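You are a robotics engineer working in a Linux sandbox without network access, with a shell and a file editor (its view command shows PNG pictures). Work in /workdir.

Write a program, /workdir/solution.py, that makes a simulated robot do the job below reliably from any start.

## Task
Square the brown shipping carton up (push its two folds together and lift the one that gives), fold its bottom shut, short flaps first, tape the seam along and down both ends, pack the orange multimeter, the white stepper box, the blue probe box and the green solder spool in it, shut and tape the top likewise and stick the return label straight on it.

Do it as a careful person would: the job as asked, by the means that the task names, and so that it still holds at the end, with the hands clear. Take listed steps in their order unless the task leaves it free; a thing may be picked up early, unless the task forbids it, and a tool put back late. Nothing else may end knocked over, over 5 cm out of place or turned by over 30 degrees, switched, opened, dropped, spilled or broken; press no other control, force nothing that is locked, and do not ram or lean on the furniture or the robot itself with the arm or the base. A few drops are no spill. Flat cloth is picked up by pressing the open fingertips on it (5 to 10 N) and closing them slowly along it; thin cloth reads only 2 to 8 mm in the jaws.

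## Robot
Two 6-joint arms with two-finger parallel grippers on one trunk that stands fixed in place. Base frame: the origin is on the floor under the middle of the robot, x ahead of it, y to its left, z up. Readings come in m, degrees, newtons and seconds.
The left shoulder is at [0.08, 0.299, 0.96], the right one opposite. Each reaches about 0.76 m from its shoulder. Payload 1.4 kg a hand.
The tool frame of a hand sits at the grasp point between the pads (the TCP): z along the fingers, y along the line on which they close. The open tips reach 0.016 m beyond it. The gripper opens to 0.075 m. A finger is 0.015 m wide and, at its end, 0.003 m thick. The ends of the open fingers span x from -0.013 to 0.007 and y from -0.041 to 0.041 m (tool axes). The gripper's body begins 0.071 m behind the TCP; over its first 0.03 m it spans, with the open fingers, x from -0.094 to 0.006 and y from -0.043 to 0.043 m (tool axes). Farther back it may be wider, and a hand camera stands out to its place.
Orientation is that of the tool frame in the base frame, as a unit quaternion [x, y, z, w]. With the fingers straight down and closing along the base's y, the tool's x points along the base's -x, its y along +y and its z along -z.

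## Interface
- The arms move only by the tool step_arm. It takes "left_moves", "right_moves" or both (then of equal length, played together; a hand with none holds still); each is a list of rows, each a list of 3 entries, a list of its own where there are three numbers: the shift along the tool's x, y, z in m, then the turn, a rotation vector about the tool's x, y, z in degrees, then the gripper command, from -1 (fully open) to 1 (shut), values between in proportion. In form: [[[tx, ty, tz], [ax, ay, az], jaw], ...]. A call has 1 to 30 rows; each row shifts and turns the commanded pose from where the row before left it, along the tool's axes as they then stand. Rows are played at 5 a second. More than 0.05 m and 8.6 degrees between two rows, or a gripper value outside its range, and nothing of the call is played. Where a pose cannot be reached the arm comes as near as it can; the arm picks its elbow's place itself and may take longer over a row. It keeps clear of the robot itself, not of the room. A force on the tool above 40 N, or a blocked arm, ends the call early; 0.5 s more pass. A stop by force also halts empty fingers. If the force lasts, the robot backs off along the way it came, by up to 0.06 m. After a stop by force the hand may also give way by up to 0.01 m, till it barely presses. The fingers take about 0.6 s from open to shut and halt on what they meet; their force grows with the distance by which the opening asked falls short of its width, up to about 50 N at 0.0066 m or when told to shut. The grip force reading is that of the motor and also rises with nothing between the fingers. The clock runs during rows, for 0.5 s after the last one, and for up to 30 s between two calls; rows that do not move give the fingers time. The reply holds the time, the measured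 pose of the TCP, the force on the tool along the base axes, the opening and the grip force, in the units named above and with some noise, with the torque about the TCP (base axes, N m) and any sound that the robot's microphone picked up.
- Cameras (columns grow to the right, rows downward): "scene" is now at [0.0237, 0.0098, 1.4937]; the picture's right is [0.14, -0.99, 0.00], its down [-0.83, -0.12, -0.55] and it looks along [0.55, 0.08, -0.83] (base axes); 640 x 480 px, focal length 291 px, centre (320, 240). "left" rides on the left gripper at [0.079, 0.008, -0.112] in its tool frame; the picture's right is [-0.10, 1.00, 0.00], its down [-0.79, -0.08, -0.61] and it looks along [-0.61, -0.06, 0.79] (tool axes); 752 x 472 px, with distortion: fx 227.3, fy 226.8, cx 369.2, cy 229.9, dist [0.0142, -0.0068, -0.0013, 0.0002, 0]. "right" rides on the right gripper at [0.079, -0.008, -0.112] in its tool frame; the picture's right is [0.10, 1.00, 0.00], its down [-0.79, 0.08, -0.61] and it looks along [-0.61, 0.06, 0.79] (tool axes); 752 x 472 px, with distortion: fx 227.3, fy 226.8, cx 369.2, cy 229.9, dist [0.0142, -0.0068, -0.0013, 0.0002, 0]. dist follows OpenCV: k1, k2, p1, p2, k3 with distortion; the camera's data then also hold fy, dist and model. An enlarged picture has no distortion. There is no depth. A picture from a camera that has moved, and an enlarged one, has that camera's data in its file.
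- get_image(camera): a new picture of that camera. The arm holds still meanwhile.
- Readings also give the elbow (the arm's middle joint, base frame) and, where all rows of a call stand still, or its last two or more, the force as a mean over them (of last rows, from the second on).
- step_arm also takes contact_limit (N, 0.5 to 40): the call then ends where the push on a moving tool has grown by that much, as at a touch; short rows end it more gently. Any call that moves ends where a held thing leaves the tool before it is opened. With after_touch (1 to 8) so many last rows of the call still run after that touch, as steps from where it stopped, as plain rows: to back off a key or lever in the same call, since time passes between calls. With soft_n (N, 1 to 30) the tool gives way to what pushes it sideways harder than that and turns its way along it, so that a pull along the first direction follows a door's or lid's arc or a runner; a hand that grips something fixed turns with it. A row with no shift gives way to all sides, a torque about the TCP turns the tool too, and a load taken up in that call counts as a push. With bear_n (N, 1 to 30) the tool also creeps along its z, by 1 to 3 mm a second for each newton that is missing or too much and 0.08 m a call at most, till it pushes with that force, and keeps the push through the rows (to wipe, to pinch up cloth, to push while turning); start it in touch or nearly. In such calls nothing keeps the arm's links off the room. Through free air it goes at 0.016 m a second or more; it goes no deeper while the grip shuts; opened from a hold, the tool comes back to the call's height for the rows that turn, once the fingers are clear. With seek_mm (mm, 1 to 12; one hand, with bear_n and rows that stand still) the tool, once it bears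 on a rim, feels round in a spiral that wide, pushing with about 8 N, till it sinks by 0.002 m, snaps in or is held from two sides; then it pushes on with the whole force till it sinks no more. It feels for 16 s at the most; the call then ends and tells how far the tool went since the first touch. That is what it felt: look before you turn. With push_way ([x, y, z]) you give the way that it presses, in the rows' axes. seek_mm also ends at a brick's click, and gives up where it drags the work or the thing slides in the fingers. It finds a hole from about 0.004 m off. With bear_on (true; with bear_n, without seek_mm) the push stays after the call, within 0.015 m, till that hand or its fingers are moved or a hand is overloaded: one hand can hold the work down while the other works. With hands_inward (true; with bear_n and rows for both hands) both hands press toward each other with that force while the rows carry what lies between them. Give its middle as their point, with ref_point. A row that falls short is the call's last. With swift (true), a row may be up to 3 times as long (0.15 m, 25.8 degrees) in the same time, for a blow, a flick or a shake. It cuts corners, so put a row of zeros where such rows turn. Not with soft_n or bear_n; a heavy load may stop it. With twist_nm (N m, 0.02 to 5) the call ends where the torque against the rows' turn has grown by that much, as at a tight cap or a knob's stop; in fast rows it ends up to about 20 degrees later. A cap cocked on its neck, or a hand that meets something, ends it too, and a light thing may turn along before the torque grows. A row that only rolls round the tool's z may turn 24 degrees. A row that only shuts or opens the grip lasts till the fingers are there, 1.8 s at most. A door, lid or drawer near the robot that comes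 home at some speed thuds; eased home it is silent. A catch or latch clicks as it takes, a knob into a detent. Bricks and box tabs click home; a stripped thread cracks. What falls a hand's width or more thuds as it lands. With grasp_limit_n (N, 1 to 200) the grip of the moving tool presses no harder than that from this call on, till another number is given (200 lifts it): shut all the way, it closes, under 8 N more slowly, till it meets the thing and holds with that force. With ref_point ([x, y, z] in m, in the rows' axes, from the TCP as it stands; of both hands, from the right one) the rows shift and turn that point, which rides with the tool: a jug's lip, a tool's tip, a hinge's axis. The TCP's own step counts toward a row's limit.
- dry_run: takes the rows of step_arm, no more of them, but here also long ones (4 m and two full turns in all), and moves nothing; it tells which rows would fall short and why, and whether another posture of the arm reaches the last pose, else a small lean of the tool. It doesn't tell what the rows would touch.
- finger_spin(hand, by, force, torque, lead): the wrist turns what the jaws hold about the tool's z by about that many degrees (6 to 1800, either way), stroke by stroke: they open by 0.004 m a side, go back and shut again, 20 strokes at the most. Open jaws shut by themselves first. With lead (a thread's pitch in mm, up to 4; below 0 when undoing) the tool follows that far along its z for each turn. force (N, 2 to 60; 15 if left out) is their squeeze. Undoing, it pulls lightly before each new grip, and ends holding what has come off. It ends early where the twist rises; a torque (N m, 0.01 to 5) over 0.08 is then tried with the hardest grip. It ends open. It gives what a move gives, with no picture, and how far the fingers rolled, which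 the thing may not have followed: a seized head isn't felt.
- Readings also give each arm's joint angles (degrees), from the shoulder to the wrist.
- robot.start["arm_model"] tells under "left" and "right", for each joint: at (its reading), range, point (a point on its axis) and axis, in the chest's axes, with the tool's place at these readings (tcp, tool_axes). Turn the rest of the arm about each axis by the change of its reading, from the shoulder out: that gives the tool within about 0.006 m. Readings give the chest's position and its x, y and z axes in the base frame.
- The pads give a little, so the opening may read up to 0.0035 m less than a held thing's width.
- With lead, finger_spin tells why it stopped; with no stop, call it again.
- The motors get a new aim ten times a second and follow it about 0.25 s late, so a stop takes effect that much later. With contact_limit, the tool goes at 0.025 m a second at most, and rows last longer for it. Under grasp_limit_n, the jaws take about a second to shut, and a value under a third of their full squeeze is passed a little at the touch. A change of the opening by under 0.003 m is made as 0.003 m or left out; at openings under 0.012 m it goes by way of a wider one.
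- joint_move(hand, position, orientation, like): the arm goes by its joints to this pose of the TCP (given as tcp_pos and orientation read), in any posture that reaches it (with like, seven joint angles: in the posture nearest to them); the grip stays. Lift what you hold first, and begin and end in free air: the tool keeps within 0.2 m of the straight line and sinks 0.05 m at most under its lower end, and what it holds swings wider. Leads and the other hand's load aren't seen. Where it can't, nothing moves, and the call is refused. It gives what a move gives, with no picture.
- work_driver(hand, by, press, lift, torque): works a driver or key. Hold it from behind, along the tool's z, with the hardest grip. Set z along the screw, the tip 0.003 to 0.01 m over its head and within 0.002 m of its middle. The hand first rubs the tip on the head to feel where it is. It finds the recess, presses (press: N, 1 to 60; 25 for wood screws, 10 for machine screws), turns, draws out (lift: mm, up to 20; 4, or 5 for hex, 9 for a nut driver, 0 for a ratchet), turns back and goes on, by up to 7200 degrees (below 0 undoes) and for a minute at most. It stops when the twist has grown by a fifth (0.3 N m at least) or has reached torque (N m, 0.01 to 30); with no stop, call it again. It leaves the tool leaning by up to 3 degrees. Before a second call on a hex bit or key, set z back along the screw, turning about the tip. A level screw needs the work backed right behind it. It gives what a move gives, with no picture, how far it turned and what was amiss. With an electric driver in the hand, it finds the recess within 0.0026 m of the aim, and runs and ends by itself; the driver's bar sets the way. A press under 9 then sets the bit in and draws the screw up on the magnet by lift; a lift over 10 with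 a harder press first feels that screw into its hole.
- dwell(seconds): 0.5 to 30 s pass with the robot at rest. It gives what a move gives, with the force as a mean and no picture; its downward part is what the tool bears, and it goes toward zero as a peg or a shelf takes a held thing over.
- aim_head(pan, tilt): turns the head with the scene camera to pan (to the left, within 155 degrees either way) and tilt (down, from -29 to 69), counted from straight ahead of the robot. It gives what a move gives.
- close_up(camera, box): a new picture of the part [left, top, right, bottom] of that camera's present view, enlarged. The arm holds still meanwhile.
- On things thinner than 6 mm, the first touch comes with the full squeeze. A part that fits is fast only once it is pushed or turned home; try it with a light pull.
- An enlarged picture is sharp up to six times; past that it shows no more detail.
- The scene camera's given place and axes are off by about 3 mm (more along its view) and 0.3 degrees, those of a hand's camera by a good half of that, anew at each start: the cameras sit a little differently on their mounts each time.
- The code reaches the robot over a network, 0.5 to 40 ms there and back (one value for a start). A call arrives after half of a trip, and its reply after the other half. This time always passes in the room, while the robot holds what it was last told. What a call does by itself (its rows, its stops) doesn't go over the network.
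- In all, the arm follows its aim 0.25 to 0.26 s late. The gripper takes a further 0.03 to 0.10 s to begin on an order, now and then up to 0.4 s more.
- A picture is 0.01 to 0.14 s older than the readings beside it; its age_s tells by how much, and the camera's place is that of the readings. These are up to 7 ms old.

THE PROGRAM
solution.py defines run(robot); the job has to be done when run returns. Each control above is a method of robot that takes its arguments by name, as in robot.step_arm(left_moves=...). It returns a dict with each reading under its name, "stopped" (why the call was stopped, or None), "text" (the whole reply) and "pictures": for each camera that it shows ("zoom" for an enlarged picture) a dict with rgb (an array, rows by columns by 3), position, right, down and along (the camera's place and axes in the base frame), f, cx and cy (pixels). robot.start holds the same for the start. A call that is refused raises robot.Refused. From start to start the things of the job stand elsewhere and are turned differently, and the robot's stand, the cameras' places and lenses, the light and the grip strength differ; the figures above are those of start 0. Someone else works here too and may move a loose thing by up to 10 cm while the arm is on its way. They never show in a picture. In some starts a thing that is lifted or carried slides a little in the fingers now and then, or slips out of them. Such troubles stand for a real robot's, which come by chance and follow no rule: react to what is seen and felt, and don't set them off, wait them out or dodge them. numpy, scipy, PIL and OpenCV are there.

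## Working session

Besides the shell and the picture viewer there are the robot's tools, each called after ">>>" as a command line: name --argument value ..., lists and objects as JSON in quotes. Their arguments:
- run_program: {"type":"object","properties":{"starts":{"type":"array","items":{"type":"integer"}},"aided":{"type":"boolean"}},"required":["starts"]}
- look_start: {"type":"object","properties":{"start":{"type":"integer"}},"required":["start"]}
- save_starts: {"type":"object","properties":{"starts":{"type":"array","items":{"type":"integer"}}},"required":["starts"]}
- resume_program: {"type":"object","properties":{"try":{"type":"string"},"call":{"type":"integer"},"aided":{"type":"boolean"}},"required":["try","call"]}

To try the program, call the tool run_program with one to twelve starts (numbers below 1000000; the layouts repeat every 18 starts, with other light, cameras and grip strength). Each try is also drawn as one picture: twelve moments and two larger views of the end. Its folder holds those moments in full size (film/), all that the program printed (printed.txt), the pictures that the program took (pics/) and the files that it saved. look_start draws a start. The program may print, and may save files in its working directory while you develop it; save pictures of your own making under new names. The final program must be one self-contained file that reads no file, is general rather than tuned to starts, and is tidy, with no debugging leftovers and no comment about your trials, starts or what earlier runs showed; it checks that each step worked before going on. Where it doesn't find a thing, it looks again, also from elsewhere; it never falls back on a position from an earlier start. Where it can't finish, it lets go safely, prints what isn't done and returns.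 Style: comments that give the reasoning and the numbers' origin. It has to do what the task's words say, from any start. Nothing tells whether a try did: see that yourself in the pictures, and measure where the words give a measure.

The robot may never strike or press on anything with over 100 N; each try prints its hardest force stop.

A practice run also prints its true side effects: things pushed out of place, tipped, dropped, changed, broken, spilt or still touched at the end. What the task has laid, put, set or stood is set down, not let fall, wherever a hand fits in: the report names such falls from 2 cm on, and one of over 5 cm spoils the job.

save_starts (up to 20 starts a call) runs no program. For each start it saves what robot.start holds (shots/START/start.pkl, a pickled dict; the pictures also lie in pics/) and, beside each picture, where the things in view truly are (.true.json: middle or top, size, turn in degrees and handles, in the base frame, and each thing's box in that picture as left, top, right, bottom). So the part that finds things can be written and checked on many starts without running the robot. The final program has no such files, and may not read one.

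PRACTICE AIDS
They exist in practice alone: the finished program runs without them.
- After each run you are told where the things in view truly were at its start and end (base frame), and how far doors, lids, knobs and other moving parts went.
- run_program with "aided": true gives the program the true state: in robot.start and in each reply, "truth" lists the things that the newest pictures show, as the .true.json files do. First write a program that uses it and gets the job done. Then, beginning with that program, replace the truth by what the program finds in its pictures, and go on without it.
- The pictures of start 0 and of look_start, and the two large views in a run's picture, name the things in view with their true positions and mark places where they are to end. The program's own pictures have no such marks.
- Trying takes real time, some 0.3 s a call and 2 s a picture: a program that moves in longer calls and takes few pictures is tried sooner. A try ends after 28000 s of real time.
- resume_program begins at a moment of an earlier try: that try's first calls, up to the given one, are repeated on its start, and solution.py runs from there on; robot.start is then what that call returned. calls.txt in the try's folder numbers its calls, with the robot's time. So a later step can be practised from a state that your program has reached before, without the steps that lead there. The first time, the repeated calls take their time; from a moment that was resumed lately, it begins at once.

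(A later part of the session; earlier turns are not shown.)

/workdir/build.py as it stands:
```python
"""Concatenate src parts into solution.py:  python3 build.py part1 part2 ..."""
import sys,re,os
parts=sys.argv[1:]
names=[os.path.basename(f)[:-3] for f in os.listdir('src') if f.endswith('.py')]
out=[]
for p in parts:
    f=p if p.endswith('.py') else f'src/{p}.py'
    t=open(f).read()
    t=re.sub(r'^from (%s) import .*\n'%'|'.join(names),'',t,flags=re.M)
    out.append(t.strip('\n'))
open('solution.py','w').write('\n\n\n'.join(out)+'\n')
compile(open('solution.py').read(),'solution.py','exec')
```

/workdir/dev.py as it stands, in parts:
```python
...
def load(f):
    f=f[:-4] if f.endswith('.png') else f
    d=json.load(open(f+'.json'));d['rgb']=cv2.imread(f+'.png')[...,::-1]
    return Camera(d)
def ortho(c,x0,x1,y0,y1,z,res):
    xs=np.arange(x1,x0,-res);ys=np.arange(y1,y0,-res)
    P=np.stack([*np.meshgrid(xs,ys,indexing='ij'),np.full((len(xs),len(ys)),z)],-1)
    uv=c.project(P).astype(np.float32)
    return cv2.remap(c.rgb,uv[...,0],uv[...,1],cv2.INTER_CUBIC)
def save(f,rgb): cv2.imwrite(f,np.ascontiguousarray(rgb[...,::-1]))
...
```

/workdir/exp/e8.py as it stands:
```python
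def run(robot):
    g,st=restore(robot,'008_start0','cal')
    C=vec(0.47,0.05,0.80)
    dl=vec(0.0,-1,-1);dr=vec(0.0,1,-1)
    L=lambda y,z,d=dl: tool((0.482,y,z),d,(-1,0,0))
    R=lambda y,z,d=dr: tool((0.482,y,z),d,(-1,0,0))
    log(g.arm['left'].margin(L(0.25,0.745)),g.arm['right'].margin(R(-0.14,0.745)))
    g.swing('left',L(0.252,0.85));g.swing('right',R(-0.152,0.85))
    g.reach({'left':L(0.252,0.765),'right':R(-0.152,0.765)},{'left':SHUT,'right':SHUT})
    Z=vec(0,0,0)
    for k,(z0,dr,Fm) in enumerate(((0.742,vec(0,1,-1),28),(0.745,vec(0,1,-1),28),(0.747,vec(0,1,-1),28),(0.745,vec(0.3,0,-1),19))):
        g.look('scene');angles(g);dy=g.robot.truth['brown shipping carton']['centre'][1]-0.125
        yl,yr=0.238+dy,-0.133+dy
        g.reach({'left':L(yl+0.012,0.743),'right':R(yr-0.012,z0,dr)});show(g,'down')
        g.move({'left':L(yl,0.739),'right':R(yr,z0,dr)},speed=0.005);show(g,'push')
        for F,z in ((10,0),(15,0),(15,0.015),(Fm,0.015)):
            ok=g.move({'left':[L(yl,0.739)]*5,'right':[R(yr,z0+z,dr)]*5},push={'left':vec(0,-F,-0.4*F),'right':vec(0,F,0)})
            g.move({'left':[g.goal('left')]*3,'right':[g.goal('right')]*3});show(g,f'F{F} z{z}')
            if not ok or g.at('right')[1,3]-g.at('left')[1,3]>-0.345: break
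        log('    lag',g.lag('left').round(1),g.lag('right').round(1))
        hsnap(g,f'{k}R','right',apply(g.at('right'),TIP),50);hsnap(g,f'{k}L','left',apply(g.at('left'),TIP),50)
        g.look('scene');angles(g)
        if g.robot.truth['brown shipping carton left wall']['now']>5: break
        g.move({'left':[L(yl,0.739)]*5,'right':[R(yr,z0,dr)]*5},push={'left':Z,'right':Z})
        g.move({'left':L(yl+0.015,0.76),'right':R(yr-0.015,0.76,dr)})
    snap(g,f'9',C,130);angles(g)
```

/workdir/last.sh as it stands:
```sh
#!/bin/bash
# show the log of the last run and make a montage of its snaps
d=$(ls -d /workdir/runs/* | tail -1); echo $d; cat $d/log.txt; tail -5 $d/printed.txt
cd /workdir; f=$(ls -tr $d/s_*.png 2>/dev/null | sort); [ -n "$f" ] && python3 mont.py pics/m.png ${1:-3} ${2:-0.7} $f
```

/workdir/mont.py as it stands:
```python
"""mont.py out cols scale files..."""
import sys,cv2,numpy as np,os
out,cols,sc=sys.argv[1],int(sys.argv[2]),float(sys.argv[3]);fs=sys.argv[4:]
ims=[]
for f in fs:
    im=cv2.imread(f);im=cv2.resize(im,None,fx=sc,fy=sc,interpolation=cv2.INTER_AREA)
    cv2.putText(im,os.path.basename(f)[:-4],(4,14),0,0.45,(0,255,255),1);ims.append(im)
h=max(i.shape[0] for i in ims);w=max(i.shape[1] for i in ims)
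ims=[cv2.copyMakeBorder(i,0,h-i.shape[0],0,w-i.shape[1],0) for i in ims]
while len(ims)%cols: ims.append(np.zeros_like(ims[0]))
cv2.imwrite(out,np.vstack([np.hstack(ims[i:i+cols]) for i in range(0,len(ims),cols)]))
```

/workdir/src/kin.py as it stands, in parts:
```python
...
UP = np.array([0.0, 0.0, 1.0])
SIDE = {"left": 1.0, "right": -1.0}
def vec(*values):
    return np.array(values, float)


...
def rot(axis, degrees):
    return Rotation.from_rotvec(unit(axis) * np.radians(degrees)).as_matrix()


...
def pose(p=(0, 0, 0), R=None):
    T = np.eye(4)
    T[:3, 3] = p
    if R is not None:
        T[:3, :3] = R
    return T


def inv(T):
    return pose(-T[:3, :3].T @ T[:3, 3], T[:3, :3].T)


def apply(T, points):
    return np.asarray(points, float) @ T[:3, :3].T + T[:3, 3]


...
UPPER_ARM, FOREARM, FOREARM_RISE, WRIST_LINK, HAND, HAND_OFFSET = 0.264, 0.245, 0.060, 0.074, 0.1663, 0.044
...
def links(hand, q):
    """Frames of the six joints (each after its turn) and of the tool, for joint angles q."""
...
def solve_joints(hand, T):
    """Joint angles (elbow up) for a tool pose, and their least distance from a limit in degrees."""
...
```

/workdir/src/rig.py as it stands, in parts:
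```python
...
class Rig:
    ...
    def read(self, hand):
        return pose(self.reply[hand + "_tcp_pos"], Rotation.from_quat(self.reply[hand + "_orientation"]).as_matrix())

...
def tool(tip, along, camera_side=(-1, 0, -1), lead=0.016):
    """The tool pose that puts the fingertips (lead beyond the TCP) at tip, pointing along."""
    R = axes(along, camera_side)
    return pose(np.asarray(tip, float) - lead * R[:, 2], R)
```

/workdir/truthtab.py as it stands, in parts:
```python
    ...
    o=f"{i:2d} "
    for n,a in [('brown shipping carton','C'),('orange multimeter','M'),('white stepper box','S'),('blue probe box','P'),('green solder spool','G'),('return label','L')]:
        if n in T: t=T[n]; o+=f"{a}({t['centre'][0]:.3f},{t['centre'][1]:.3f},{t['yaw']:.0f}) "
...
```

View /workdir/pics/m.png

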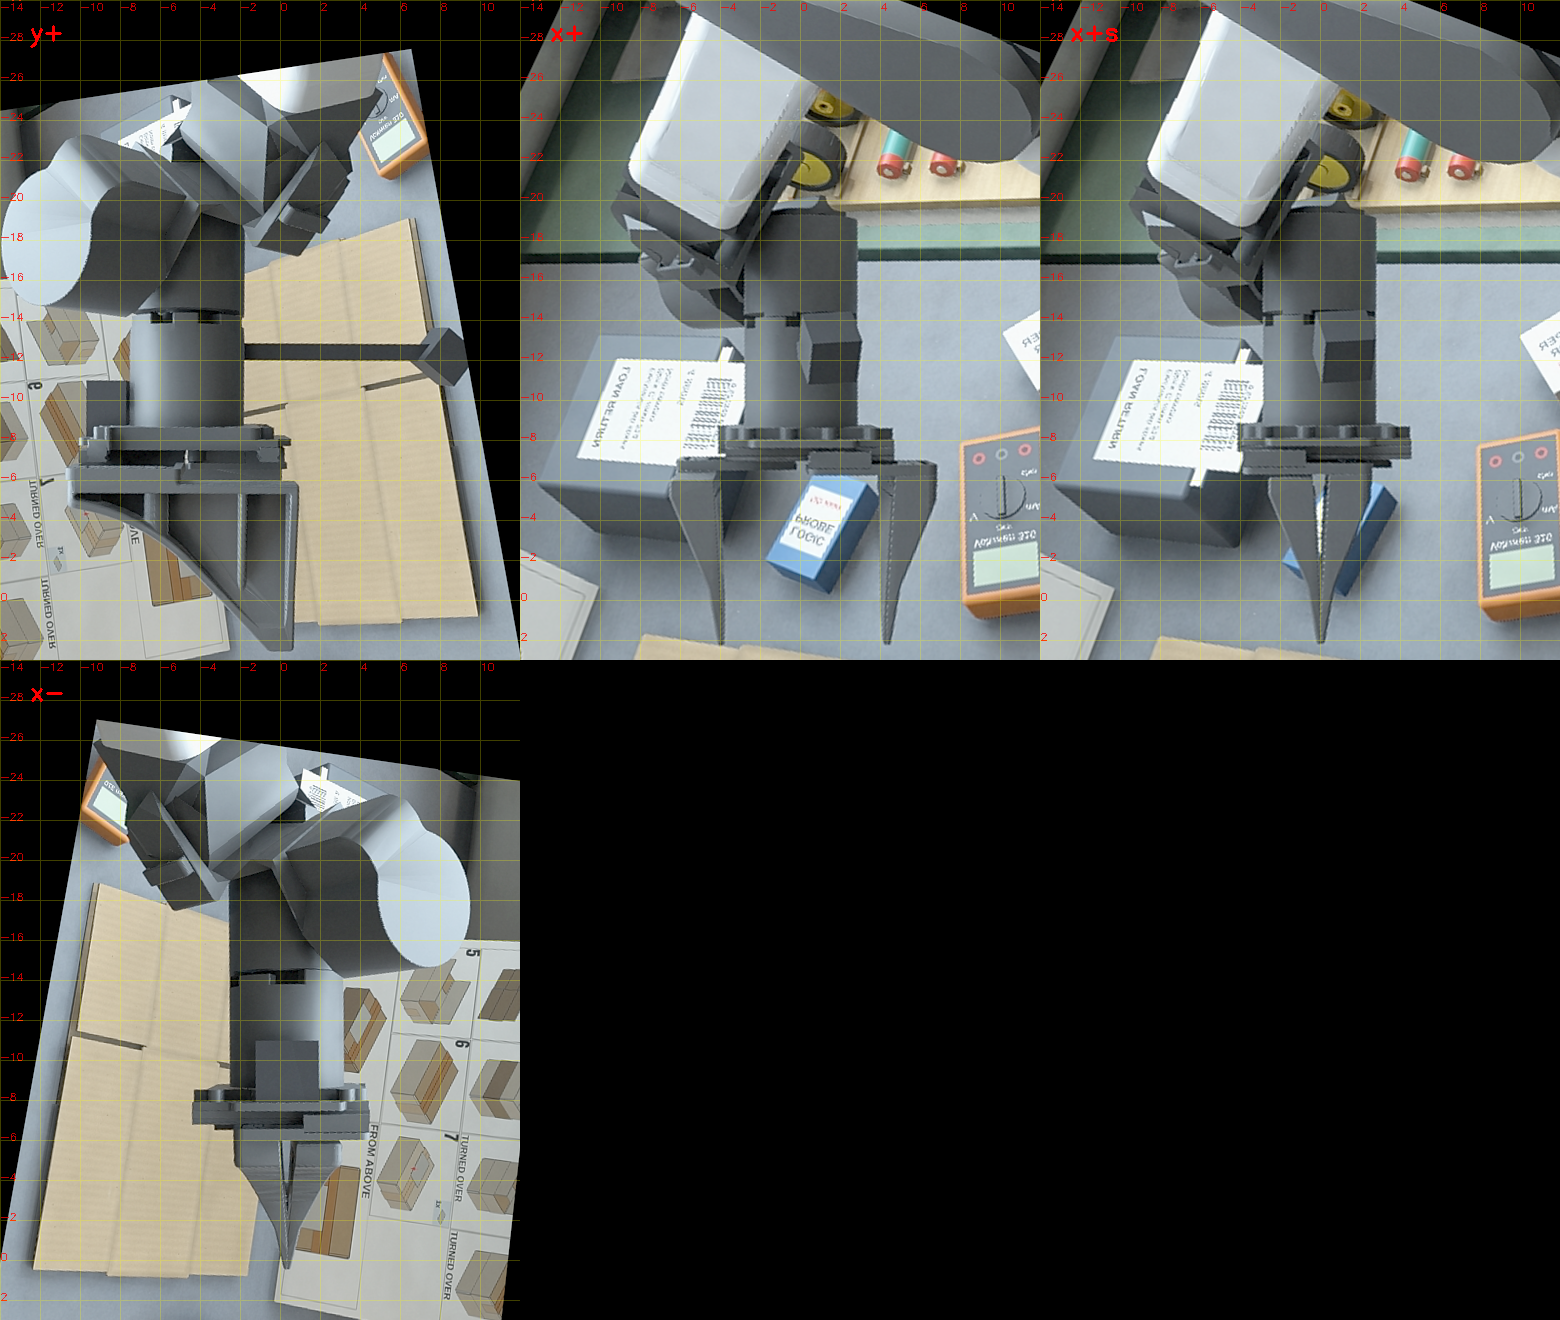

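```bash
cd /workdir && cat > src/body.py <<'EOF'
from rig import *

# One finger's outline in the tool frame, measured in side views of the hand: x, z and the thickness there.
FINGER = np.array([(0.005, 0.016, 0.003), (-0.008, 0.016, 0.003), (-0.03, -0.008, 0.008), (-0.06, -0.04, 0.018), (-0.095, -0.056, 0.022),
                   (-0.095, -0.071, 0.022), (0.005, -0.071, 0.022), (0.005, -0.053, 0.022), (0.005, -0.005, 0.007), (0.005, 0.016, 0.003)])


def beads(points, radius, gap):
    """Balls (x, y, z, radius) strung along a line of points."""
    points = np.asarray(points, float)
    centres = np.vstack([np.linspace(a, b, 2 + int(np.linalg.norm(b - a) / gap)) for a, b in zip(points, points[1:])])
    return np.column_stack([centres, np.full(len(centres), radius)])


def hand_balls(hand, width):
    """The gripper as balls in the tool frame: fingers, plate, motor and camera."""
    parts = []
    for side in (1, -1):
        for out in (0, 1):
            parts.append(beads([(x, side * (width / 2 + out * thick), z) for x, z, thick in FINGER], 0.0, 0.012))
    parts.append(beads([(-0.087, -0.036, -0.079), (-0.002, -0.036, -0.079), (-0.002, 0.036, -0.079), (-0.087, 0.036, -0.079), (-0.087, -0.036, -0.079)], 0.008, 0.012))
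    parts.append(beads([(-0.044, 0, -0.1), (-0.044, 0, -0.175)], 0.033, 0.02))
    parts.append(beads([(-0.07, 0, -0.098), (-0.082, 0, -0.098)], 0.018, 0.02))
    parts.append(beads([(-0.01, 0, -0.124), (0.07, 0.008 * SIDE[hand], -0.124)], 0.005, 0.012))
    parts.append([(0.081, 0.008 * SIDE[hand], -0.121, 0.016)])
    return np.vstack(parts)


def arm_balls(hand, T, width):
    """The whole arm as balls in the base frame, with the tool at T."""
    frames = links(hand, solve_joints(hand, T)[0])
    own = hand_balls(hand, width)
    own[:, :3] = apply(T, own[:, :3])
    wrist_motor = apply(frames[3], [(WRIST_LINK, 0, 0.04), (WRIST_LINK, 0, 0.07)])
    elbow, wrist = frames[2][:3, 3], frames[3][:3, 3]
    return np.vstack([own, beads(wrist_motor, 0.036, 0.03), beads([apply(frames[2], (0.04, 0, FOREARM_RISE)), wrist], 0.04, 0.03),
                      beads([frames[1][:3, 3], elbow], 0.045, 0.04)])


class Block:
    """An obstacle: a box, or with rounding an upright cylinder."""

    def __init__(self, name, T, size, rounding=0.0):
        self.name, self.T, self.half, self.rounding = name, T, np.asarray(size, float) / 2, rounding

    def distance(self, balls):
        d = np.abs(apply(inv(self.T), balls[:, :3])) - self.half
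        flat = d[:, :2] + self.rounding
        d = np.column_stack([np.linalg.norm(np.maximum(flat, 0), axis=1) + np.minimum(flat.max(1), 0) - self.rounding, d[:, 2]])
        return np.linalg.norm(np.maximum(d, 0), axis=1) + np.minimum(d.max(1), 0) - balls[:, 3]


def clearance(balls, blocks):
    return min((block.distance(balls).min() for block in blocks), default=1.0)
EOF
cat > world.py <<'EOF'
from dev import *
from body import *
def truth(n):
    out={}
    for f in glob.glob(f'/workdir/shots/{n}/**/*.true.json',recursive=True):
        d=json.load(open(f))
        for t in (d if isinstance(d,list) else d.get('things',[])): out[t['name']]=t
    return out
def blocks(n):
    t=truth(n);B=[]
    for k in ('orange multimeter','white stepper box','blue probe box','green solder spool','label feeder','return label'):
        if k in t: B.append(Block(k,pose(t[k]['centre'],rot(UP,t[k]['yaw'])),t[k]['size']))
    if 'blue tape gun' in t:
        g=t['blue tape gun'];R=rot(UP,g['yaw']);G=pose(vec(*g['centre'])+R@vec(-0.0794,-0.0124,0),R)
        B+=[Block('handle',G,(0.125,0.022,0.028)),Block('roll',G@pose((0.123,0.027,0)),(0.108,0.108,0.054),0.054),Block('roller',G@pose((0.21,-0.02,0)),(0.07,0.05,0.056))]
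    return B
def report(hand,T,B,w=0.0):
    b=arm_balls(hand,T,w);d=sorted((round(1000*k.distance(b).min()),k.name) for k in B)
    return f'm{solve_joints(hand,T)[1]:.0f} q{solve_joints(hand,T)[0].round(0)} {d[:2]} low{(b[:,2]-b[:,3]).min():.3f}'
EOF
ls shots/0 shots/0/pics; head -c 900 shots/0/pics/000_scene.true.json; cat truthtab.py
```

```text
shots/0:
pics
start.pkl

shots/0/pics:
000_left.json
000_left.png
000_left.true.json
000_right.json
000_right.png
000_right.true.json
000_scene.json
000_scene.png
000_scene.true.json
{"time_s": 0.0, "things": [{"name": "brown shipping carton", "centre": [0.487, 0.125, 0.742], "size": [0.22, 0.091, 0.004], "yaw": -90.0, "tilt": 0, "foot_top_z": [0.74, 0.743]}, {"name": "orange multimeter", "centre": [0.372, 0.333, 0.755], "size": [0.056, 0.11, 0.031], "yaw": 164.0, "tilt": 0, "foot_top_z": [0.74, 0.771], "box": [202, 252, 246, 284]}, {"name": "brown shipping carton inside", "top": [0.447, 0.125, 0.818], "size": [0.208, 0.138], "yaw": -90.0}, {"name": "white stepper box", "centre": [0.362, 0.445, 0.759], "size": [0.052, 0.052, 0.038], "yaw": -40.0, "tilt": 0, "foot_top_z": [0.74, 0.778], "box": [169, 251, 199, 279]}, {"name": "blue probe box", "centre": [0.495, 0.316, 0.752], "size": [0.04, 0.07, 0.024], "yaw": -167.0, "tilt": 0, "foot_top_z": [0.74, 0.764], "box": [231, 225, 254, 242]}, {"name": "green solder spool", "centre": [0.492, -0.36, 0.754], "size": [0.052, 0.import json,pickle,sys
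for i in range(18):
    T={}
    for c in ['scene','left','right']:
        for t in json.load(open(f'shots/{i}/pics/000_{c}.true.json'))['things']: T[t['name']]=t
    s=pickle.load(open(f'shots/{i}/start.pkl','rb'))
    o=f"{i:2d} "
    for n,a in [('brown shipping carton','C'),('orange multimeter','M'),('white stepper box','S'),('blue probe box','P'),('green solder spool','G'),('return label','L')]:
        if n in T: t=T[n]; o+=f"{a}({t['centre'][0]:.3f},{t['centre'][1]:.3f},{t['yaw']:.0f}) "
    print(o, round(s['pictures']['scene']['f']), s['head pan, tilt'], s['right_tcp_pos'][:2])
    if i in(11,3): print([ (k,v.get('centre'),v.get('size'),v.get('yaw'),v.get('handles')) for k,v in T.items() if 'carton' not in k and k not in ('orange multimeter','white stepper box','blue probe box','green solder spool','return label')])
```

```bash
cd /workdir && python3 truthtab.py | cut -c1-260; cat > lay.py <<'EOF'
from world import *
ims=[]
for n in range(18):
    c=load(f'shots/{n}/pics/000_scene')
    res=0.0028
    im=ortho(c,0.05,0.85,-0.6,0.7,0.745,res)
    im=np.ascontiguousarray(im)
    px=lambda p:(int((0.7-p[1])/res),int((0.85-p[0])/res))
    for b in blocks(n):
        P=apply(b.T,np.array([(1,1,0),(1,-1,0),(-1,-1,0),(-1,1,0)])*b.half)
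        cv2.polylines(im,[np.array([px(p) for p in P])],True,(255,0,255),1)
    t=truth(n)['brown shipping carton'];T=pose(t['centre'],rot(UP,t['yaw']+90))
    P=apply(T,[(-.122,.11,0),(.122,.11,0),(.122,-.26,0),(-.122,-.26,0)])
    cv2.polylines(im,[np.array([px(p) for p in P])],True,(0,255,0),1)
    for s in (1,-1): cv2.circle(im,px((0.06,0.3*s)),4,(255,0,0),-1)
    cv2.putText(im,str(n),(5,20),0,0.7,(255,255,0),2)
    ims.append(im)
ims+=[0*im]*2
save('pics/m.png',np.vstack([np.hstack(ims[i:i+4]) for i in range(0,20,4)]))
EOF
python3 lay.py
```

```text
 0 C(0.487,0.125,-90) M(0.372,0.333,164) S(0.362,0.445,-40) P(0.495,0.316,-167) G(0.492,-0.360,-75) L(0.597,0.360,-90)  291 [8.0, 56.6] [0.2692, -0.0366]
 1 C(0.403,0.024,-80) M(0.353,0.219,94) S(0.348,0.369,26) P(0.476,0.380,-136) G(0.486,-0.500,-4) L(0.490,0.260,-101)  271 [-4.5, 61.9] [0.3181, -0.0971]
 2 C(0.487,0.125,-90) M(0.402,0.387,-80) S(0.437,0.481,-81) P(0.517,0.331,-179) G(0.492,-0.360,-75) L(0.597,0.360,-90)  278 [9.4, 52.8] [0.2696, 0.0126]
 3 C(0.488,-0.007,-68) M(0.455,0.197,-74) S(0.573,0.225,-19) P(0.497,0.356,-65) G(0.500,-0.490,175) L(0.692,0.257,-61)  321 [-3.6, 55.0] [0.3046, -0.1313]
[('white sleeve', [0.449, 0.512, 0.762], [0.012, 0.012, 0.024], 90.0, None)]
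 4 C(0.468,0.128,-78) M(0.406,0.390,167) S(0.376,0.506,-147) P(0.531,0.438,-86) G(0.371,-0.353,-171) L(0.637,0.429,-111)  239 [13.9, 58.0] [0.2698, -0.0197]
 5 C(0.340,0.013,-86) M(0.475,0.228,-163) S(0.349,0.250,-44) P(0.374,0.361,50) G(0.411,-0.458,-84) L(0.584,0.270,-96)  314 [-4.9, 59.9] [0.258, -0.0795]
 6 M(0.468,0.266,180) S(0.345,0.412,-2) P(0.330,0.307,-10) G(0.534,-0.452,135) L(0.597,0.310,-90)  319 [3.1, 57.6] [0.3252, -0.0754]
 7 C(0.437,0.075,-90) M(0.376,0.244,78) S(0.372,0.457,54) P(0.339,0.369,60) G(0.449,-0.453,-12) L(0.547,0.310,-90)  244 [-0.9, 59.9] [0.2699, -0.0196]
 8 C(0.397,0.103,-91) M(0.434,0.440,166) S(0.338,0.399,-118) P(0.316,0.287,146) G(0.390,-0.402,-159) L(0.546,0.382,-109)  293 [4.3, 59.5] [0.2698, -0.0041]
 9 C(0.466,0.131,-87) M(0.481,0.316,-129) S(0.380,0.458,117) P(0.481,0.451,-137) G(0.480,-0.396,-18) L(0.604,0.393,-100)  245 [7.9, 43.2] [0.2713, 0.0162]
10 C(0.515,0.057,-89) M(0.525,0.256,-66) S(0.449,0.359,-94) P(0.550,0.421,-175) G(0.468,-0.459,-151) L(0.671,0.334,-60)  322 [-2.7, 57.2] [0.2687, -0.0353]
11 C(0.391,0.030,-87) M(0.405,0.261,5) S(0.314,0.353,26) P(0.488,0.386,-7) G(0.528,-0.418,-54) L(0.568,0.334,-91)  277 [-1.1, 60.7] [0.3709, -0.4565]
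[('digit tube', [0.407, -0.661, 0.778], [0.019, 0.019, 0.067], -65.0, None), ('tube rack', [0.433, -0.615, 0.748], [0.136, 0.092, 0.017], -90.0, None), ('blue tape gun', [0.469, -0.303, 0.769], [0.307, 0.125, 0.058], 3.0, [[0.377, -0.325, 0.769]])]
12 M(0.391,0.245,106) S(0.380,0.420,-37) P(0.523,0.275,102) G(0.546,-0.433,-4) L(0.630,0.311,-73)  272 [-0.2, 53.7] [0.27, -0.0516]
13 M(0.509,0.400,-106) S(0.391,0.542,62) P(0.542,0.482,95) G(0.542,-0.310,-75) L(0.647,0.410,-90)  256 [10.0, 52.8] [0.2688, -0.0106]
14 C(0.487,-0.029,-80) M(0.541,0.323,102) S(0.422,0.196,138) P(0.529,0.183,104) G(0.523,-0.553,-2) L(0.657,0.189,-89)  266 [-12.9, 54.5] [0.3071, -0.1274]
15 C(0.463,0.083,-77) M(0.463,0.374,133) S(0.575,0.403,-24) P(0.464,0.484,-74) G(0.451,-0.361,-99) L(0.724,0.352,-96)  306 [6.1, 46.9] [0.2686, -0.0499]
16 C(0.426,0.045,-75) M(0.426,0.270,-3) S(0.437,0.407,-50) P(0.519,0.393,3) G(0.546,-0.408,-83) L(0.592,0.302,-90)  254 [5.1, 55.3] [0.2683, -0.0379]
17 C(0.374,0.185,-87) M(0.343,0.406,-92) S(0.407,0.505,-20) P(0.318,0.504,161) G(0.494,-0.331,20) L(0.550,0.410,-88)  251 [8.2, 58.6] [0.2693, 0.0211]Traceback (most recent call last):
  File "/workdir/lay.py", line 12, in <module>
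    t=truth(n)['brown shipping carton'];T=pose(t['centre'],rot(UP,t['yaw']+90))
      ~~~~~~~~^^^^^^^^^^^^^^^^^^^^^^^^^
KeyError: 'brown shipping carton'
```

View /workdir/pics/m.png

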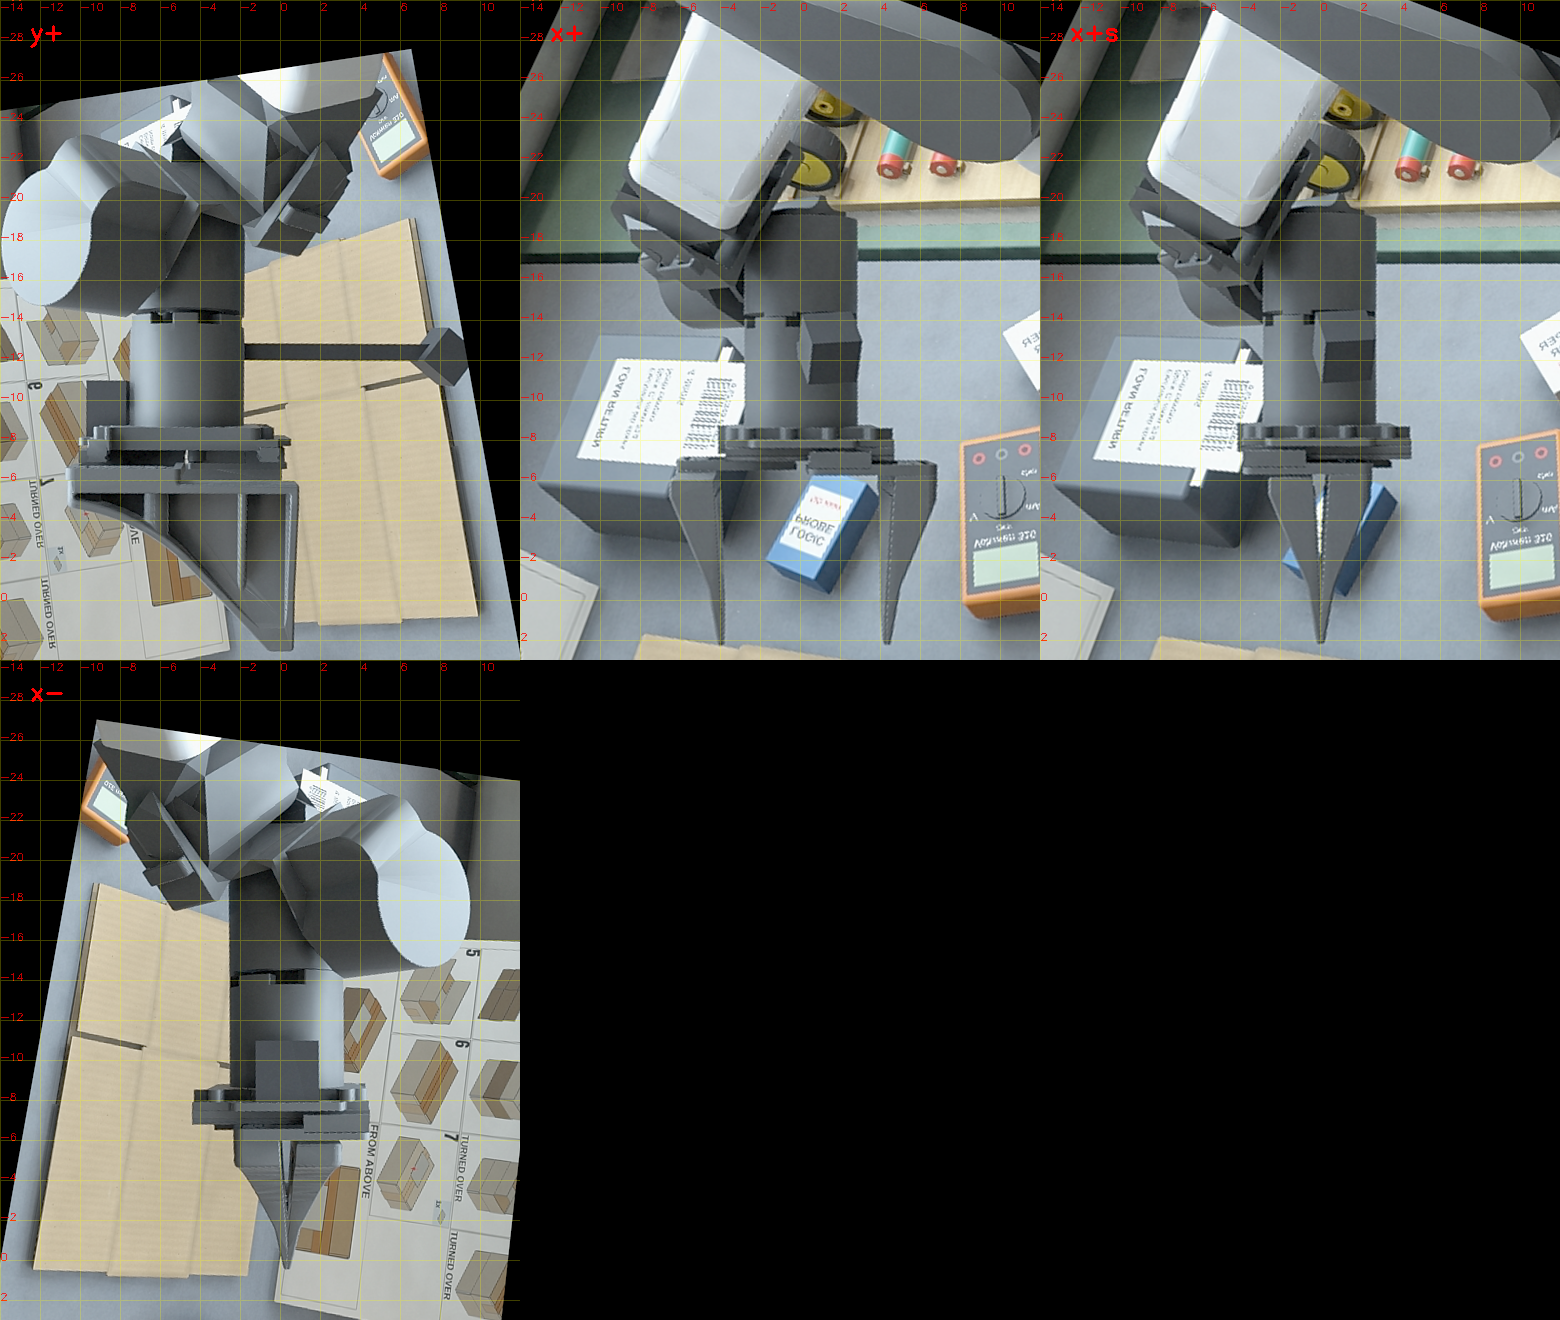

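```bash
cd /workdir && rm pics/m.png; sed -i "s/    t=truth(n)\['brown shipping carton'\];/    t=truth(n).get('brown shipping carton',dict(centre=(0,0,0),yaw=0));/" lay.py && sed -i 's/res=0.0028/res=0.0034/' lay.py && python3 lay.py && sed -i 's#^cd /workdir; f=#cd /workdir; rm -f pics/m.png; f=#' last.sh
```

```text
(no output)
```

View /workdir/pics/m.png

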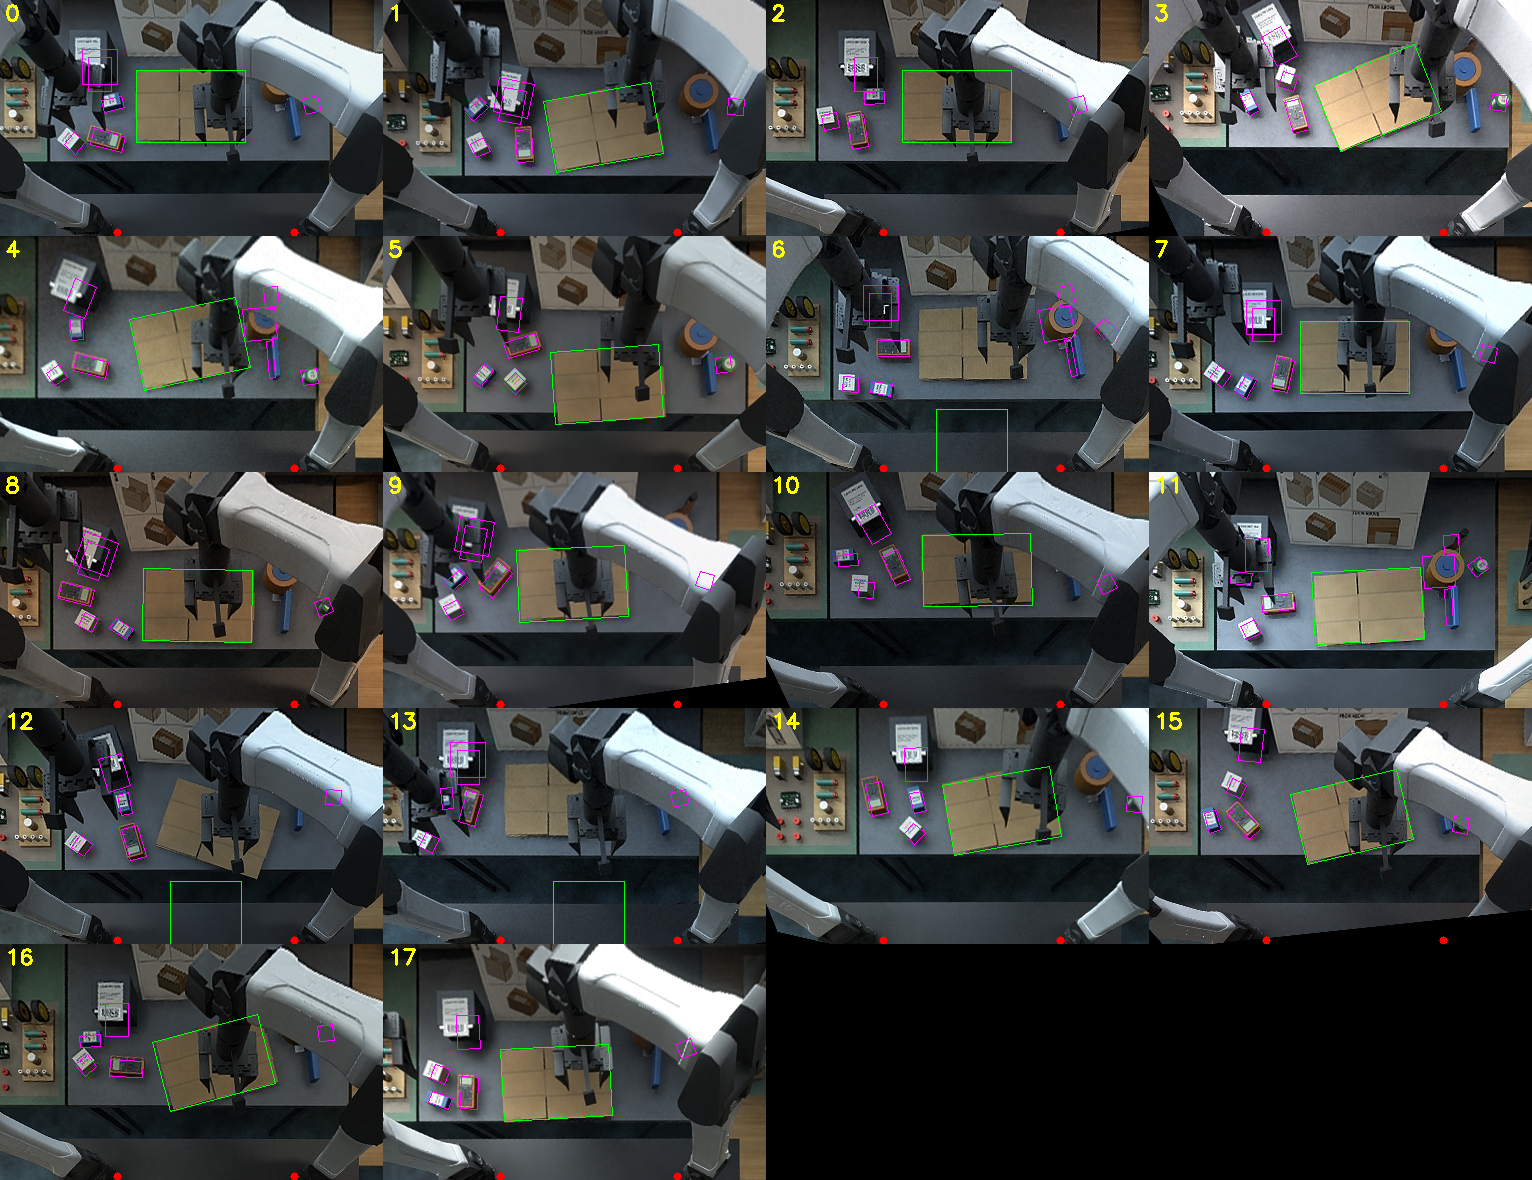

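```bash
cd /workdir && cat > t1.py <<'EOF'
from world import *
import world
T0=world.truth
def tr(n):
    t=T0(n)
    if n==0: t['blue tape gun']=dict(centre=(0.511,-0.261,0.769),yaw=10)
    return t
world.truth=tr
B=blocks(0)
for d in ((0,-1,-1),(0.35,-0.3,-1),(0.6,-0.8,-1),(0.8,-1,-1),(0.5,-0.6,-1)):
  for cs in ((-1,0,-1),(-1,0,0),(-1,1,0),(0,1,0)):
    print('L',d,cs,report('left',tool((0.482,0.245,0.742),d,cs),B))
for d in ((0,1,-1),(0.6,0.8,-1),(0.8,1,-1),(0.5,0.6,-1)):
  for cs in ((-1,0,-1),(-1,0,0),(-1,-1,0),(0,-1,0)):
    print('R',d,cs,report('right',tool((0.482,-0.14,0.745),d,cs),B))
EOF
python3 t1.py
```

```text
L (0, -1, -1) (-1, 0, -1) m35 q[ -7.  61.  72.  53.  45. -45.] [(-3, 'blue probe box'), (-3, 'label feeder')] low0.738
L (0, -1, -1) (-1, 0, 0) m32 q[ -9.  66.  66.  56.  46. -13.] [(-16, 'return label'), (-13, 'label feeder')] low0.740
L (0, -1, -1) (-1, 1, 0) m35 q[ -7.  61.  72.  53.  45. -45.] [(-3, 'blue probe box'), (-3, 'label feeder')] low0.738
L (0, -1, -1) (0, 1, 0) m20 q[ -6.  52.  88.  46.  45. -98.] [(3, 'blue probe box'), (17, 'return label')] low0.738
L (0.35, -0.3, -1) (-1, 0, -1) m70 q[  2.  40. 105.  15.  75.  -6.] [(20, 'blue probe box'), (35, 'return label')] low0.740
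L (0.35, -0.3, -1) (-1, 0, 0) m70 q[  0.  41. 105.  15.  74.   6.] [(21, 'blue probe box'), (22, 'label feeder')] low0.740
L (0.35, -0.3, -1) (-1, 1, 0) m66 q[  5.  38. 109.  13.  76. -38.] [(16, 'blue probe box'), (46, 'orange multimeter')] low0.740
L (0.35, -0.3, -1) (0, 1, 0) m35 q[  8.  35. 118.   6.  77. -83.] [(21, 'blue probe box'), (49, 'orange multimeter')] low0.740
L (0.6, -0.8, -1) (-1, 0, -1) m50 q[ -6.  41. 115.  -2.  52. -15.] [(2, 'orange multimeter'), (16, 'blue probe box')] low0.738
L (0.6, -0.8, -1) (-1, 0, 0) m49 q[ -9.  44. 112.  -1.  51.   9.] [(5, 'return label'), (7, 'blue probe box')] low0.738
L (0.6, -0.8, -1) (-1, 1, 0) m51 q[ -4.  38. 118.  -5.  53. -37.] [(-5, 'orange multimeter'), (12, 'blue probe box')] low0.738
L (0.6, -0.8, -1) (0, 1, 0) m26 q[ -2.  35. 129. -14.  55. -92.] [(12, 'blue probe box'), (20, 'orange multimeter')] low0.738
L (0.8, -1, -1) (-1, 0, -1) m45 q[ -9.  41. 120. -14.  47. -13.] [(-17, 'orange multimeter'), (17, 'blue probe box')] low0.737
L (0.8, -1, -1) (-1, 0, 0) m44 q[-11.  45. 117. -12.  46.  14.] [(3, 'blue probe box'), (6, 'orange multimeter')] low0.738
L (0.8, -1, -1) (-1, 1, 0) m46 q[ -7.  39. 124. -17.  48. -34.] [(-24, 'orange multimeter'), (13, 'blue probe box')] low0.738
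L (0.8, -1, -1) (0, 1, 0) m24 q[ -4.  37. 135. -28.  50. -94.] [(8, 'orange multimeter'), (12, 'blue probe box')] low0.738
L (0.5, -0.6, -1) (-1, 0, -1) m58 q[ -4.  40. 112.   3.  60. -13.] [(17, 'blue probe box'), (20, 'orange multimeter')] low0.738
L (0.5, -0.6, -1) (-1, 0, 0) m57 q[ -6.  42. 110.   4.  59.   7.] [(7, 'return label'), (12, 'blue probe box')] low0.739
L (0.5, -0.6, -1) (-1, 1, 0) m59 q[ -1.  37. 116.   1.  61. -38.] [(12, 'blue probe box'), (13, 'orange multimeter')] low0.739
L (0.5, -0.6, -1) (0, 1, 0) m29 q[  1.  34. 126.  -7.  62. -89.] [(15, 'blue probe box'), (31, 'orange multimeter')] low0.739
R (0, 1, -1) (-1, 0, -1) m43 q[  6.  57.  80.  37.  45. -27.] [(-12, 'roll'), (6, 'handle')] low0.741
R (0, 1, -1) (-1, 0, 0) m43 q[ 4. 61. 76. 39. 45.  5.] [(-17, 'roll'), (25, 'handle')] low0.743
R (0, 1, -1) (-1, -1, 0) m43 q[  6.  57.  80.  37.  45. -27.] [(-12, 'roll'), (6, 'handle')] low0.741
R (0, 1, -1) (0, -1, 0) m40 q[  8.  49.  93.  30.  46. -78.] [(-10, 'handle'), (8, 'roll')] low0.741
R (0.6, 0.8, -1) (-1, 0, -1) m58 q[  9.  40. 117. -13.  61.   1.] [(19, 'roll'), (39, 'handle')] low0.741
R (0.6, 0.8, -1) (-1, 0, 0) m57 q[  7.  43. 116. -13.  59.  25.] [(0, 'roll'), (30, 'handle')] low0.741
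R (0.6, 0.8, -1) (-1, -1, 0) m56 q[ 12.  38. 119. -14.  62. -21.] [(10, 'handle'), (26, 'roll')] low0.741
R (0.6, 0.8, -1) (0, -1, 0) m43 q[ 16.  36. 128. -23.  65. -75.] [(8, 'handle'), (38, 'roll')] low0.741
R (0.8, 1, -1) (-1, 0, -1) m52 q[  8.  41. 123. -27.  57.   3.] [(17, 'roll'), (38, 'handle')] low0.740
R (0.8, 1, -1) (-1, 0, 0) m53 q[  5.  44. 121. -27.  55.  31.] [(-4, 'roll'), (18, 'handle')] low0.741
R (0.8, 1, -1) (-1, -1, 0) m49 q[ 10.  39. 126. -29.  59. -18.] [(10, 'handle'), (27, 'roll')] low0.741
R (0.8, 1, -1) (0, -1, 0) m40 q[ 15.  39. 135. -39.  62. -77.] [(-4, 'handle'), (41, 'roll')] low0.741
R (0.5, 0.6, -1) (-1, 0, -1) m63 q[ 12.  40. 112.  -3.  67.   2.] [(25, 'roll'), (52, 'handle')] low0.741
R (0.5, 0.6, -1) (-1, 0, 0) m63 q[  9.  41. 112.  -4.  66.  23.] [(6, 'roll'), (45, 'handle')] low0.742
R (0.5, 0.6, -1) (-1, -1, 0) m60 q[ 14.  38. 115.  -5.  69. -23.] [(21, 'handle'), (31, 'roll')] low0.742
R (0.5, 0.6, -1) (0, -1, 0) m45 q[ 18.  35. 123. -12.  71. -73.] [(23, 'handle'), (42, 'roll')] low0.742
```

```bash
cd /workdir && python3 - <<'EOF'
s=open('exp/e8.py').read()
s=s.replace("dl=vec(0.0,-1,-1);dr=vec(0.0,1,-1)","dl=vec(0.5,-0.6,-1);dr=vec(0.6,0.8,-1)").replace(",d,(-1,0,0))",",d)")
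s=s.replace("((0.742,vec(0,1,-1),28),(0.745,vec(0,1,-1),28),(0.747,vec(0,1,-1),28),(0.745,vec(0.3,0,-1),19))","((0.745,vec(0.3,0,-1),19),(0.742,dr,22),(0.745,dr,22),(0.747,dr,22))")
s=s.replace("for F,z in ((10,0),(15,0),(15,0.015),(Fm,0.015)):","for F,z in ((10,0),(10,0.015),(Fm,0.015)):")
open('exp/e8.py','w').write(s)
EOF
python3 build.py kin rig calib devkit exp/e8.py
```

```text
(no output)
```

>>> resume_program --try "008_start0" --call 69 --aided true

```text
start 0: the program ran to its end; ended at 94 s after 42 calls; force stops 0; side effects: pc carton right is still touched; pc carton back is still touched; pc carton left is still touched; picture: runs/018_start0/film.png
truly, at the start (base frame, m): brown shipping carton middle [0.487, 0.125, 0.742], turned -90.0 degrees; orange multimeter middle [0.372, 0.333, 0.755], turned 164.0 degrees; brown shipping carton inside top [0.447, 0.125, 0.818], turned -90.0 degrees; white stepper box middle [0.362, 0.445, 0.759], turned -40.0 degrees; blue probe box middle [0.495, 0.316, 0.752], turned -167.0 degrees; green solder spool middle [0.492, -0.36, 0.754], turned -75.0 degrees; return label middle [0.597, 0.36, 0.815], turned -90.0 degrees; brown shipping carton back bottom flap middle [0.403, -0.025, 0.751], turned to 0.0 degrees (shut 90.0, open 0.0); brown shipping carton left bottom flap middle [0.407, 0.16, 0.748], turned to 0.0 degrees (shut 90.0, open 0.0); brown shipping carton front bottom flap middle [0.403, 0.125, 0.742], turned to 0.0 degrees (shut 90.0, open 0.0); brown shipping carton back wall middle [0.487, -0.025, 0.751], turned to 178.0 degrees (shut 90.0, open 0.0); brown shipping carton left wall middle [0.487, 0.16, 0.748], turned to 2.0 degrees (shut 90.0, open 0.0); brown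 shipping carton left top flap middle [0.567, 0.16, 0.748], turned to 0.0 degrees (shut 90.0, open 0.0); brown shipping carton back top flap middle [0.571, -0.025, 0.751], turned to 0.0 degrees (shut 90.0, open 0.0); white sleeve middle [0.399, 0.586, 0.762], turned 90.0 degrees; label feeder middle [0.623, 0.36, 0.777], turned -90.0 degrees
truly, at the end (base frame, m): brown shipping carton middle [0.488, 0.127, 0.742], turned -89.0 degrees; orange multimeter middle [0.372, 0.333, 0.755], turned 164.0 degrees; brown shipping carton inside top [0.448, 0.126, 0.818], turned -89.0 degrees; white stepper box middle [0.362, 0.445, 0.759], turned -40.0 degrees; blue probe box middle [0.495, 0.316, 0.752], turned -167.0 degrees; green solder spool middle [0.492, -0.36, 0.754], turned -75.0 degrees; return label middle [0.597, 0.36, 0.815], turned -90.0 degrees; brown shipping carton left wall middle [0.488, 0.163, 0.757], turned to 9.1 degrees (shut 90.0, open 0.0); brown shipping carton right wall middle [0.49, -0.058, 0.754], turned to 9.1 degrees (shut 90.0, open 0.0); brown shipping carton left bottom flap middle [0.408, 0.162, 0.757], turned to 0.0 degrees (shut 90.0, open 0.0); brown shipping carton right bottom flap middle [0.41, -0.058, 0.754], turned to -0.0 degrees (shut 90.0, open 0.0); brown shipping carton back wall middle [0.489, -0.021, 0.769], turned to 170.9 degrees (shut 90.0, open 0.0); brown shipping carton left top flap middle [0.568, 0.164, 0.757], turned to 0.0 degrees (shut 90.0, open 0.0); blue tape gun middle [0.511, -0.261, 0.769], turned 10.0 degrees; brown shipping carton right top flap middle [0.57, -0.057, 0.754], turned to -0.0 degrees (shut 90.0, open 0.0); brown shipping carton front bottom flap middle [0.404, 0.126, 0.742], turned to 0.0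 degrees (shut 90.0, open 0.0)
truly, parts that move: brown shipping carton back bottom flap turns from 90 (shut) to 0 (open) degrees: 0 at the start, 0 to 0 on the way, 0 at the end; brown shipping carton left bottom flap turns from 90 (shut) to 0 (open) degrees: 0 at the start, 0 to 0 on the way, 0 at the end; brown shipping carton front bottom flap turns from 90 (shut) to 0 (open) degrees: 0 at the start, 0 to 0 on the way, 0 at the end; brown shipping carton back wall turns from 90 (shut) to 0 (open) degrees: 178 at the start, 170.9 to 178 on the way, 170.9 at the end; brown shipping carton left wall turns from 90 (shut) to 0 (open) degrees: 2 at the start, 2 to 9.1 on the way, 9.1 at the end; brown shipping carton left top flap turns from 90 (shut) to 0 (open) degrees: 0 at the start, 0 to 0 on the way, 0 at the end; brown shipping carton back top flap turns from 90 (shut) to 0 (open) degrees: 0 at the start, 0 to 0 on the way, 0 at the end; brown shipping carton front top flap turns from 90 (shut) to 0 (open) degrees: 0 at the start, 0 to 0 on the way, 0 at the end
```

```bash
cd /workdir && ./last.sh 3 0.6 | cut -c1-190
```

```text
/workdir/runs/018_start0
58.0372 57.0886
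   truth carton[0.487, 0.125, 0.742] yaw-90.0 tilt0 LW=2 LBF=0 LTF=0 FBF=0 FTF=0 BWk=178 BBFk=0 BTFk=0 gun[0.511, -0.261, 0.769] yaw10.0 tilt0 
down [79] l: p[0.4761 0.2577 0.7555] miss[ 0.4  0.1 -0.1] F[ 6.52  2.09 -3.46] w0.0 r: p[ 0.4752 -0.1465  0.7575] miss[-2.2 -1.5 -2.8] F[ 8.5   4.18 -2.96] w0.0
push [80] l: p[0.4762 0.2457 0.753 ] miss[0.5 0.2 1.4] F[0.5 1.  3.4] w0.0 r: p[ 0.4774 -0.1329  0.7611] miss[-0.   0.1  0.8] F[-8.7 -5.2  2.1] w0.0
F10 z0 [82] l: p[0.4744 0.2422 0.7504] miss[-1.3 -3.4 -1.2] F[ 1.86 11.26  8.64] w0.0 r: p[ 0.477  -0.1289  0.7615] miss[-0.4  4.1  1.2] F[ -5.8  -12.51   1.93] w0.0
F10 z0.015 [84] l: p[0.474  0.2421 0.7502] miss[-1.7 -3.4 -1.4] F[ 1.65 11.18  8.88] w0.0 r: p[ 0.4772 -0.1287  0.7703] miss[-0.2  4.3 -5. ] F[-0.61 -9.9  -5.2 ] w0.0
  STOPPED call 85 step_arm stopped in row 5 (right hand): the arm was blocked; the commanded pose is now the measured one
F19 z0.015 [86] l: p[0.4748 0.2439 0.7515] miss[ 0.   0.2 -0.1] F[0.   3.22 1.46] w0.0 r: p[ 0.4768 -0.1305  0.7701] miss[-0.  -0.3 -0.2] F[-0.34 -1.51 -1.11] w0.0
    lag [-0.  -0.2 -0.2  0.1 -0.1  0. ] [-0.  -0.3 -0.2 -0.  -0.1  0. ]
   truth carton[0.487, 0.126, 0.744] yaw-90.0 tilt1 LW=2 LBF=0 LTF=0 FBF=0 BWk=178 BBFk=0 gun[0.511, -0.261, 0.769] yaw10.0 tilt0 RW=2 RBF=-0 
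   truth carton[0.487, 0.126, 0.742] yaw-90.0 tilt0 LW=2 LBF=0 LTF=0 BWk=178 BBFk=0 BTFk=0 gun[0.511, -0.261, 0.769] yaw10.0 tilt0 RW=2 RBF=-0 
down [98] l: p[0.4759 0.2578 0.7553] miss[ 0.2 -0.7 -0.3] F[-0.51 -0.92 -3.44] w0.0 r: p[ 0.4755 -0.1531  0.7534] miss[ 0.3 -0.1  0.1] F[-7.06  0.43  3.18] w0.0
push [99] l: p[0.4738 0.2453 0.751 ] miss[-1.9 -1.2 -0.6] F[1.2 5.2 7.1] w0.0 r: p[ 0.4733 -0.1383  0.7539] miss[-2.   2.8  0.6] F[-6.4 -2.6  4.4] w0.0
F10 z0 [101] l: p[0.4731 0.2427 0.7499] miss[-2.6 -3.8 -1.7] F[ 0.44 12.05 11.46] w0.0 r: p[ 0.4752 -0.1366  0.7547] miss[-0.   4.5  1.4] F[ -4.85 -11.06   3.28] w0.0
F10 z0.015 [103] l: p[0.474  0.2426 0.75  ] miss[-1.7 -3.9 -1.6] F[-0.04 11.95 10.86] w0.0 r: p[ 0.4774 -0.1361  0.7721] miss[2.2 4.9 3.7] F[-1.56 -9.61 -4.18] w0.0
F22 z0.015 [105] l: p[0.4729 0.2374 0.7492] miss[-2.8 -9.1 -2.4] F[ 1.63 21.41 13.81] w0.0 r: p[ 0.4761 -0.1315  0.7738] miss[0.9 9.6 5.5] F[ -0.12 -20.51  -3.59] w0.0
    lag [  5.9   3.7   2.3   5.  -15.    3.5] [  5.8  -2.   -1.8  -1.5 -16.    3.3]
   truth carton[0.488, 0.127, 0.742] yaw-89.0 tilt0 LW=9 LBF=0 LTF=0 FBF=0 BWk=171 gun[0.511, -0.261, 0.769] yaw10.0 tilt0 RW=9 RBF=-0 RTF=-0 
   truth carton[0.488, 0.127, 0.742] yaw-89.0 tilt0 LW=9 LBF=0 LTF=0 FBF=0 BWk=171 gun[0.511, -0.261, 0.769] yaw10.0 tilt0 RW=9 RBF=-0 RTF=-0 
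```

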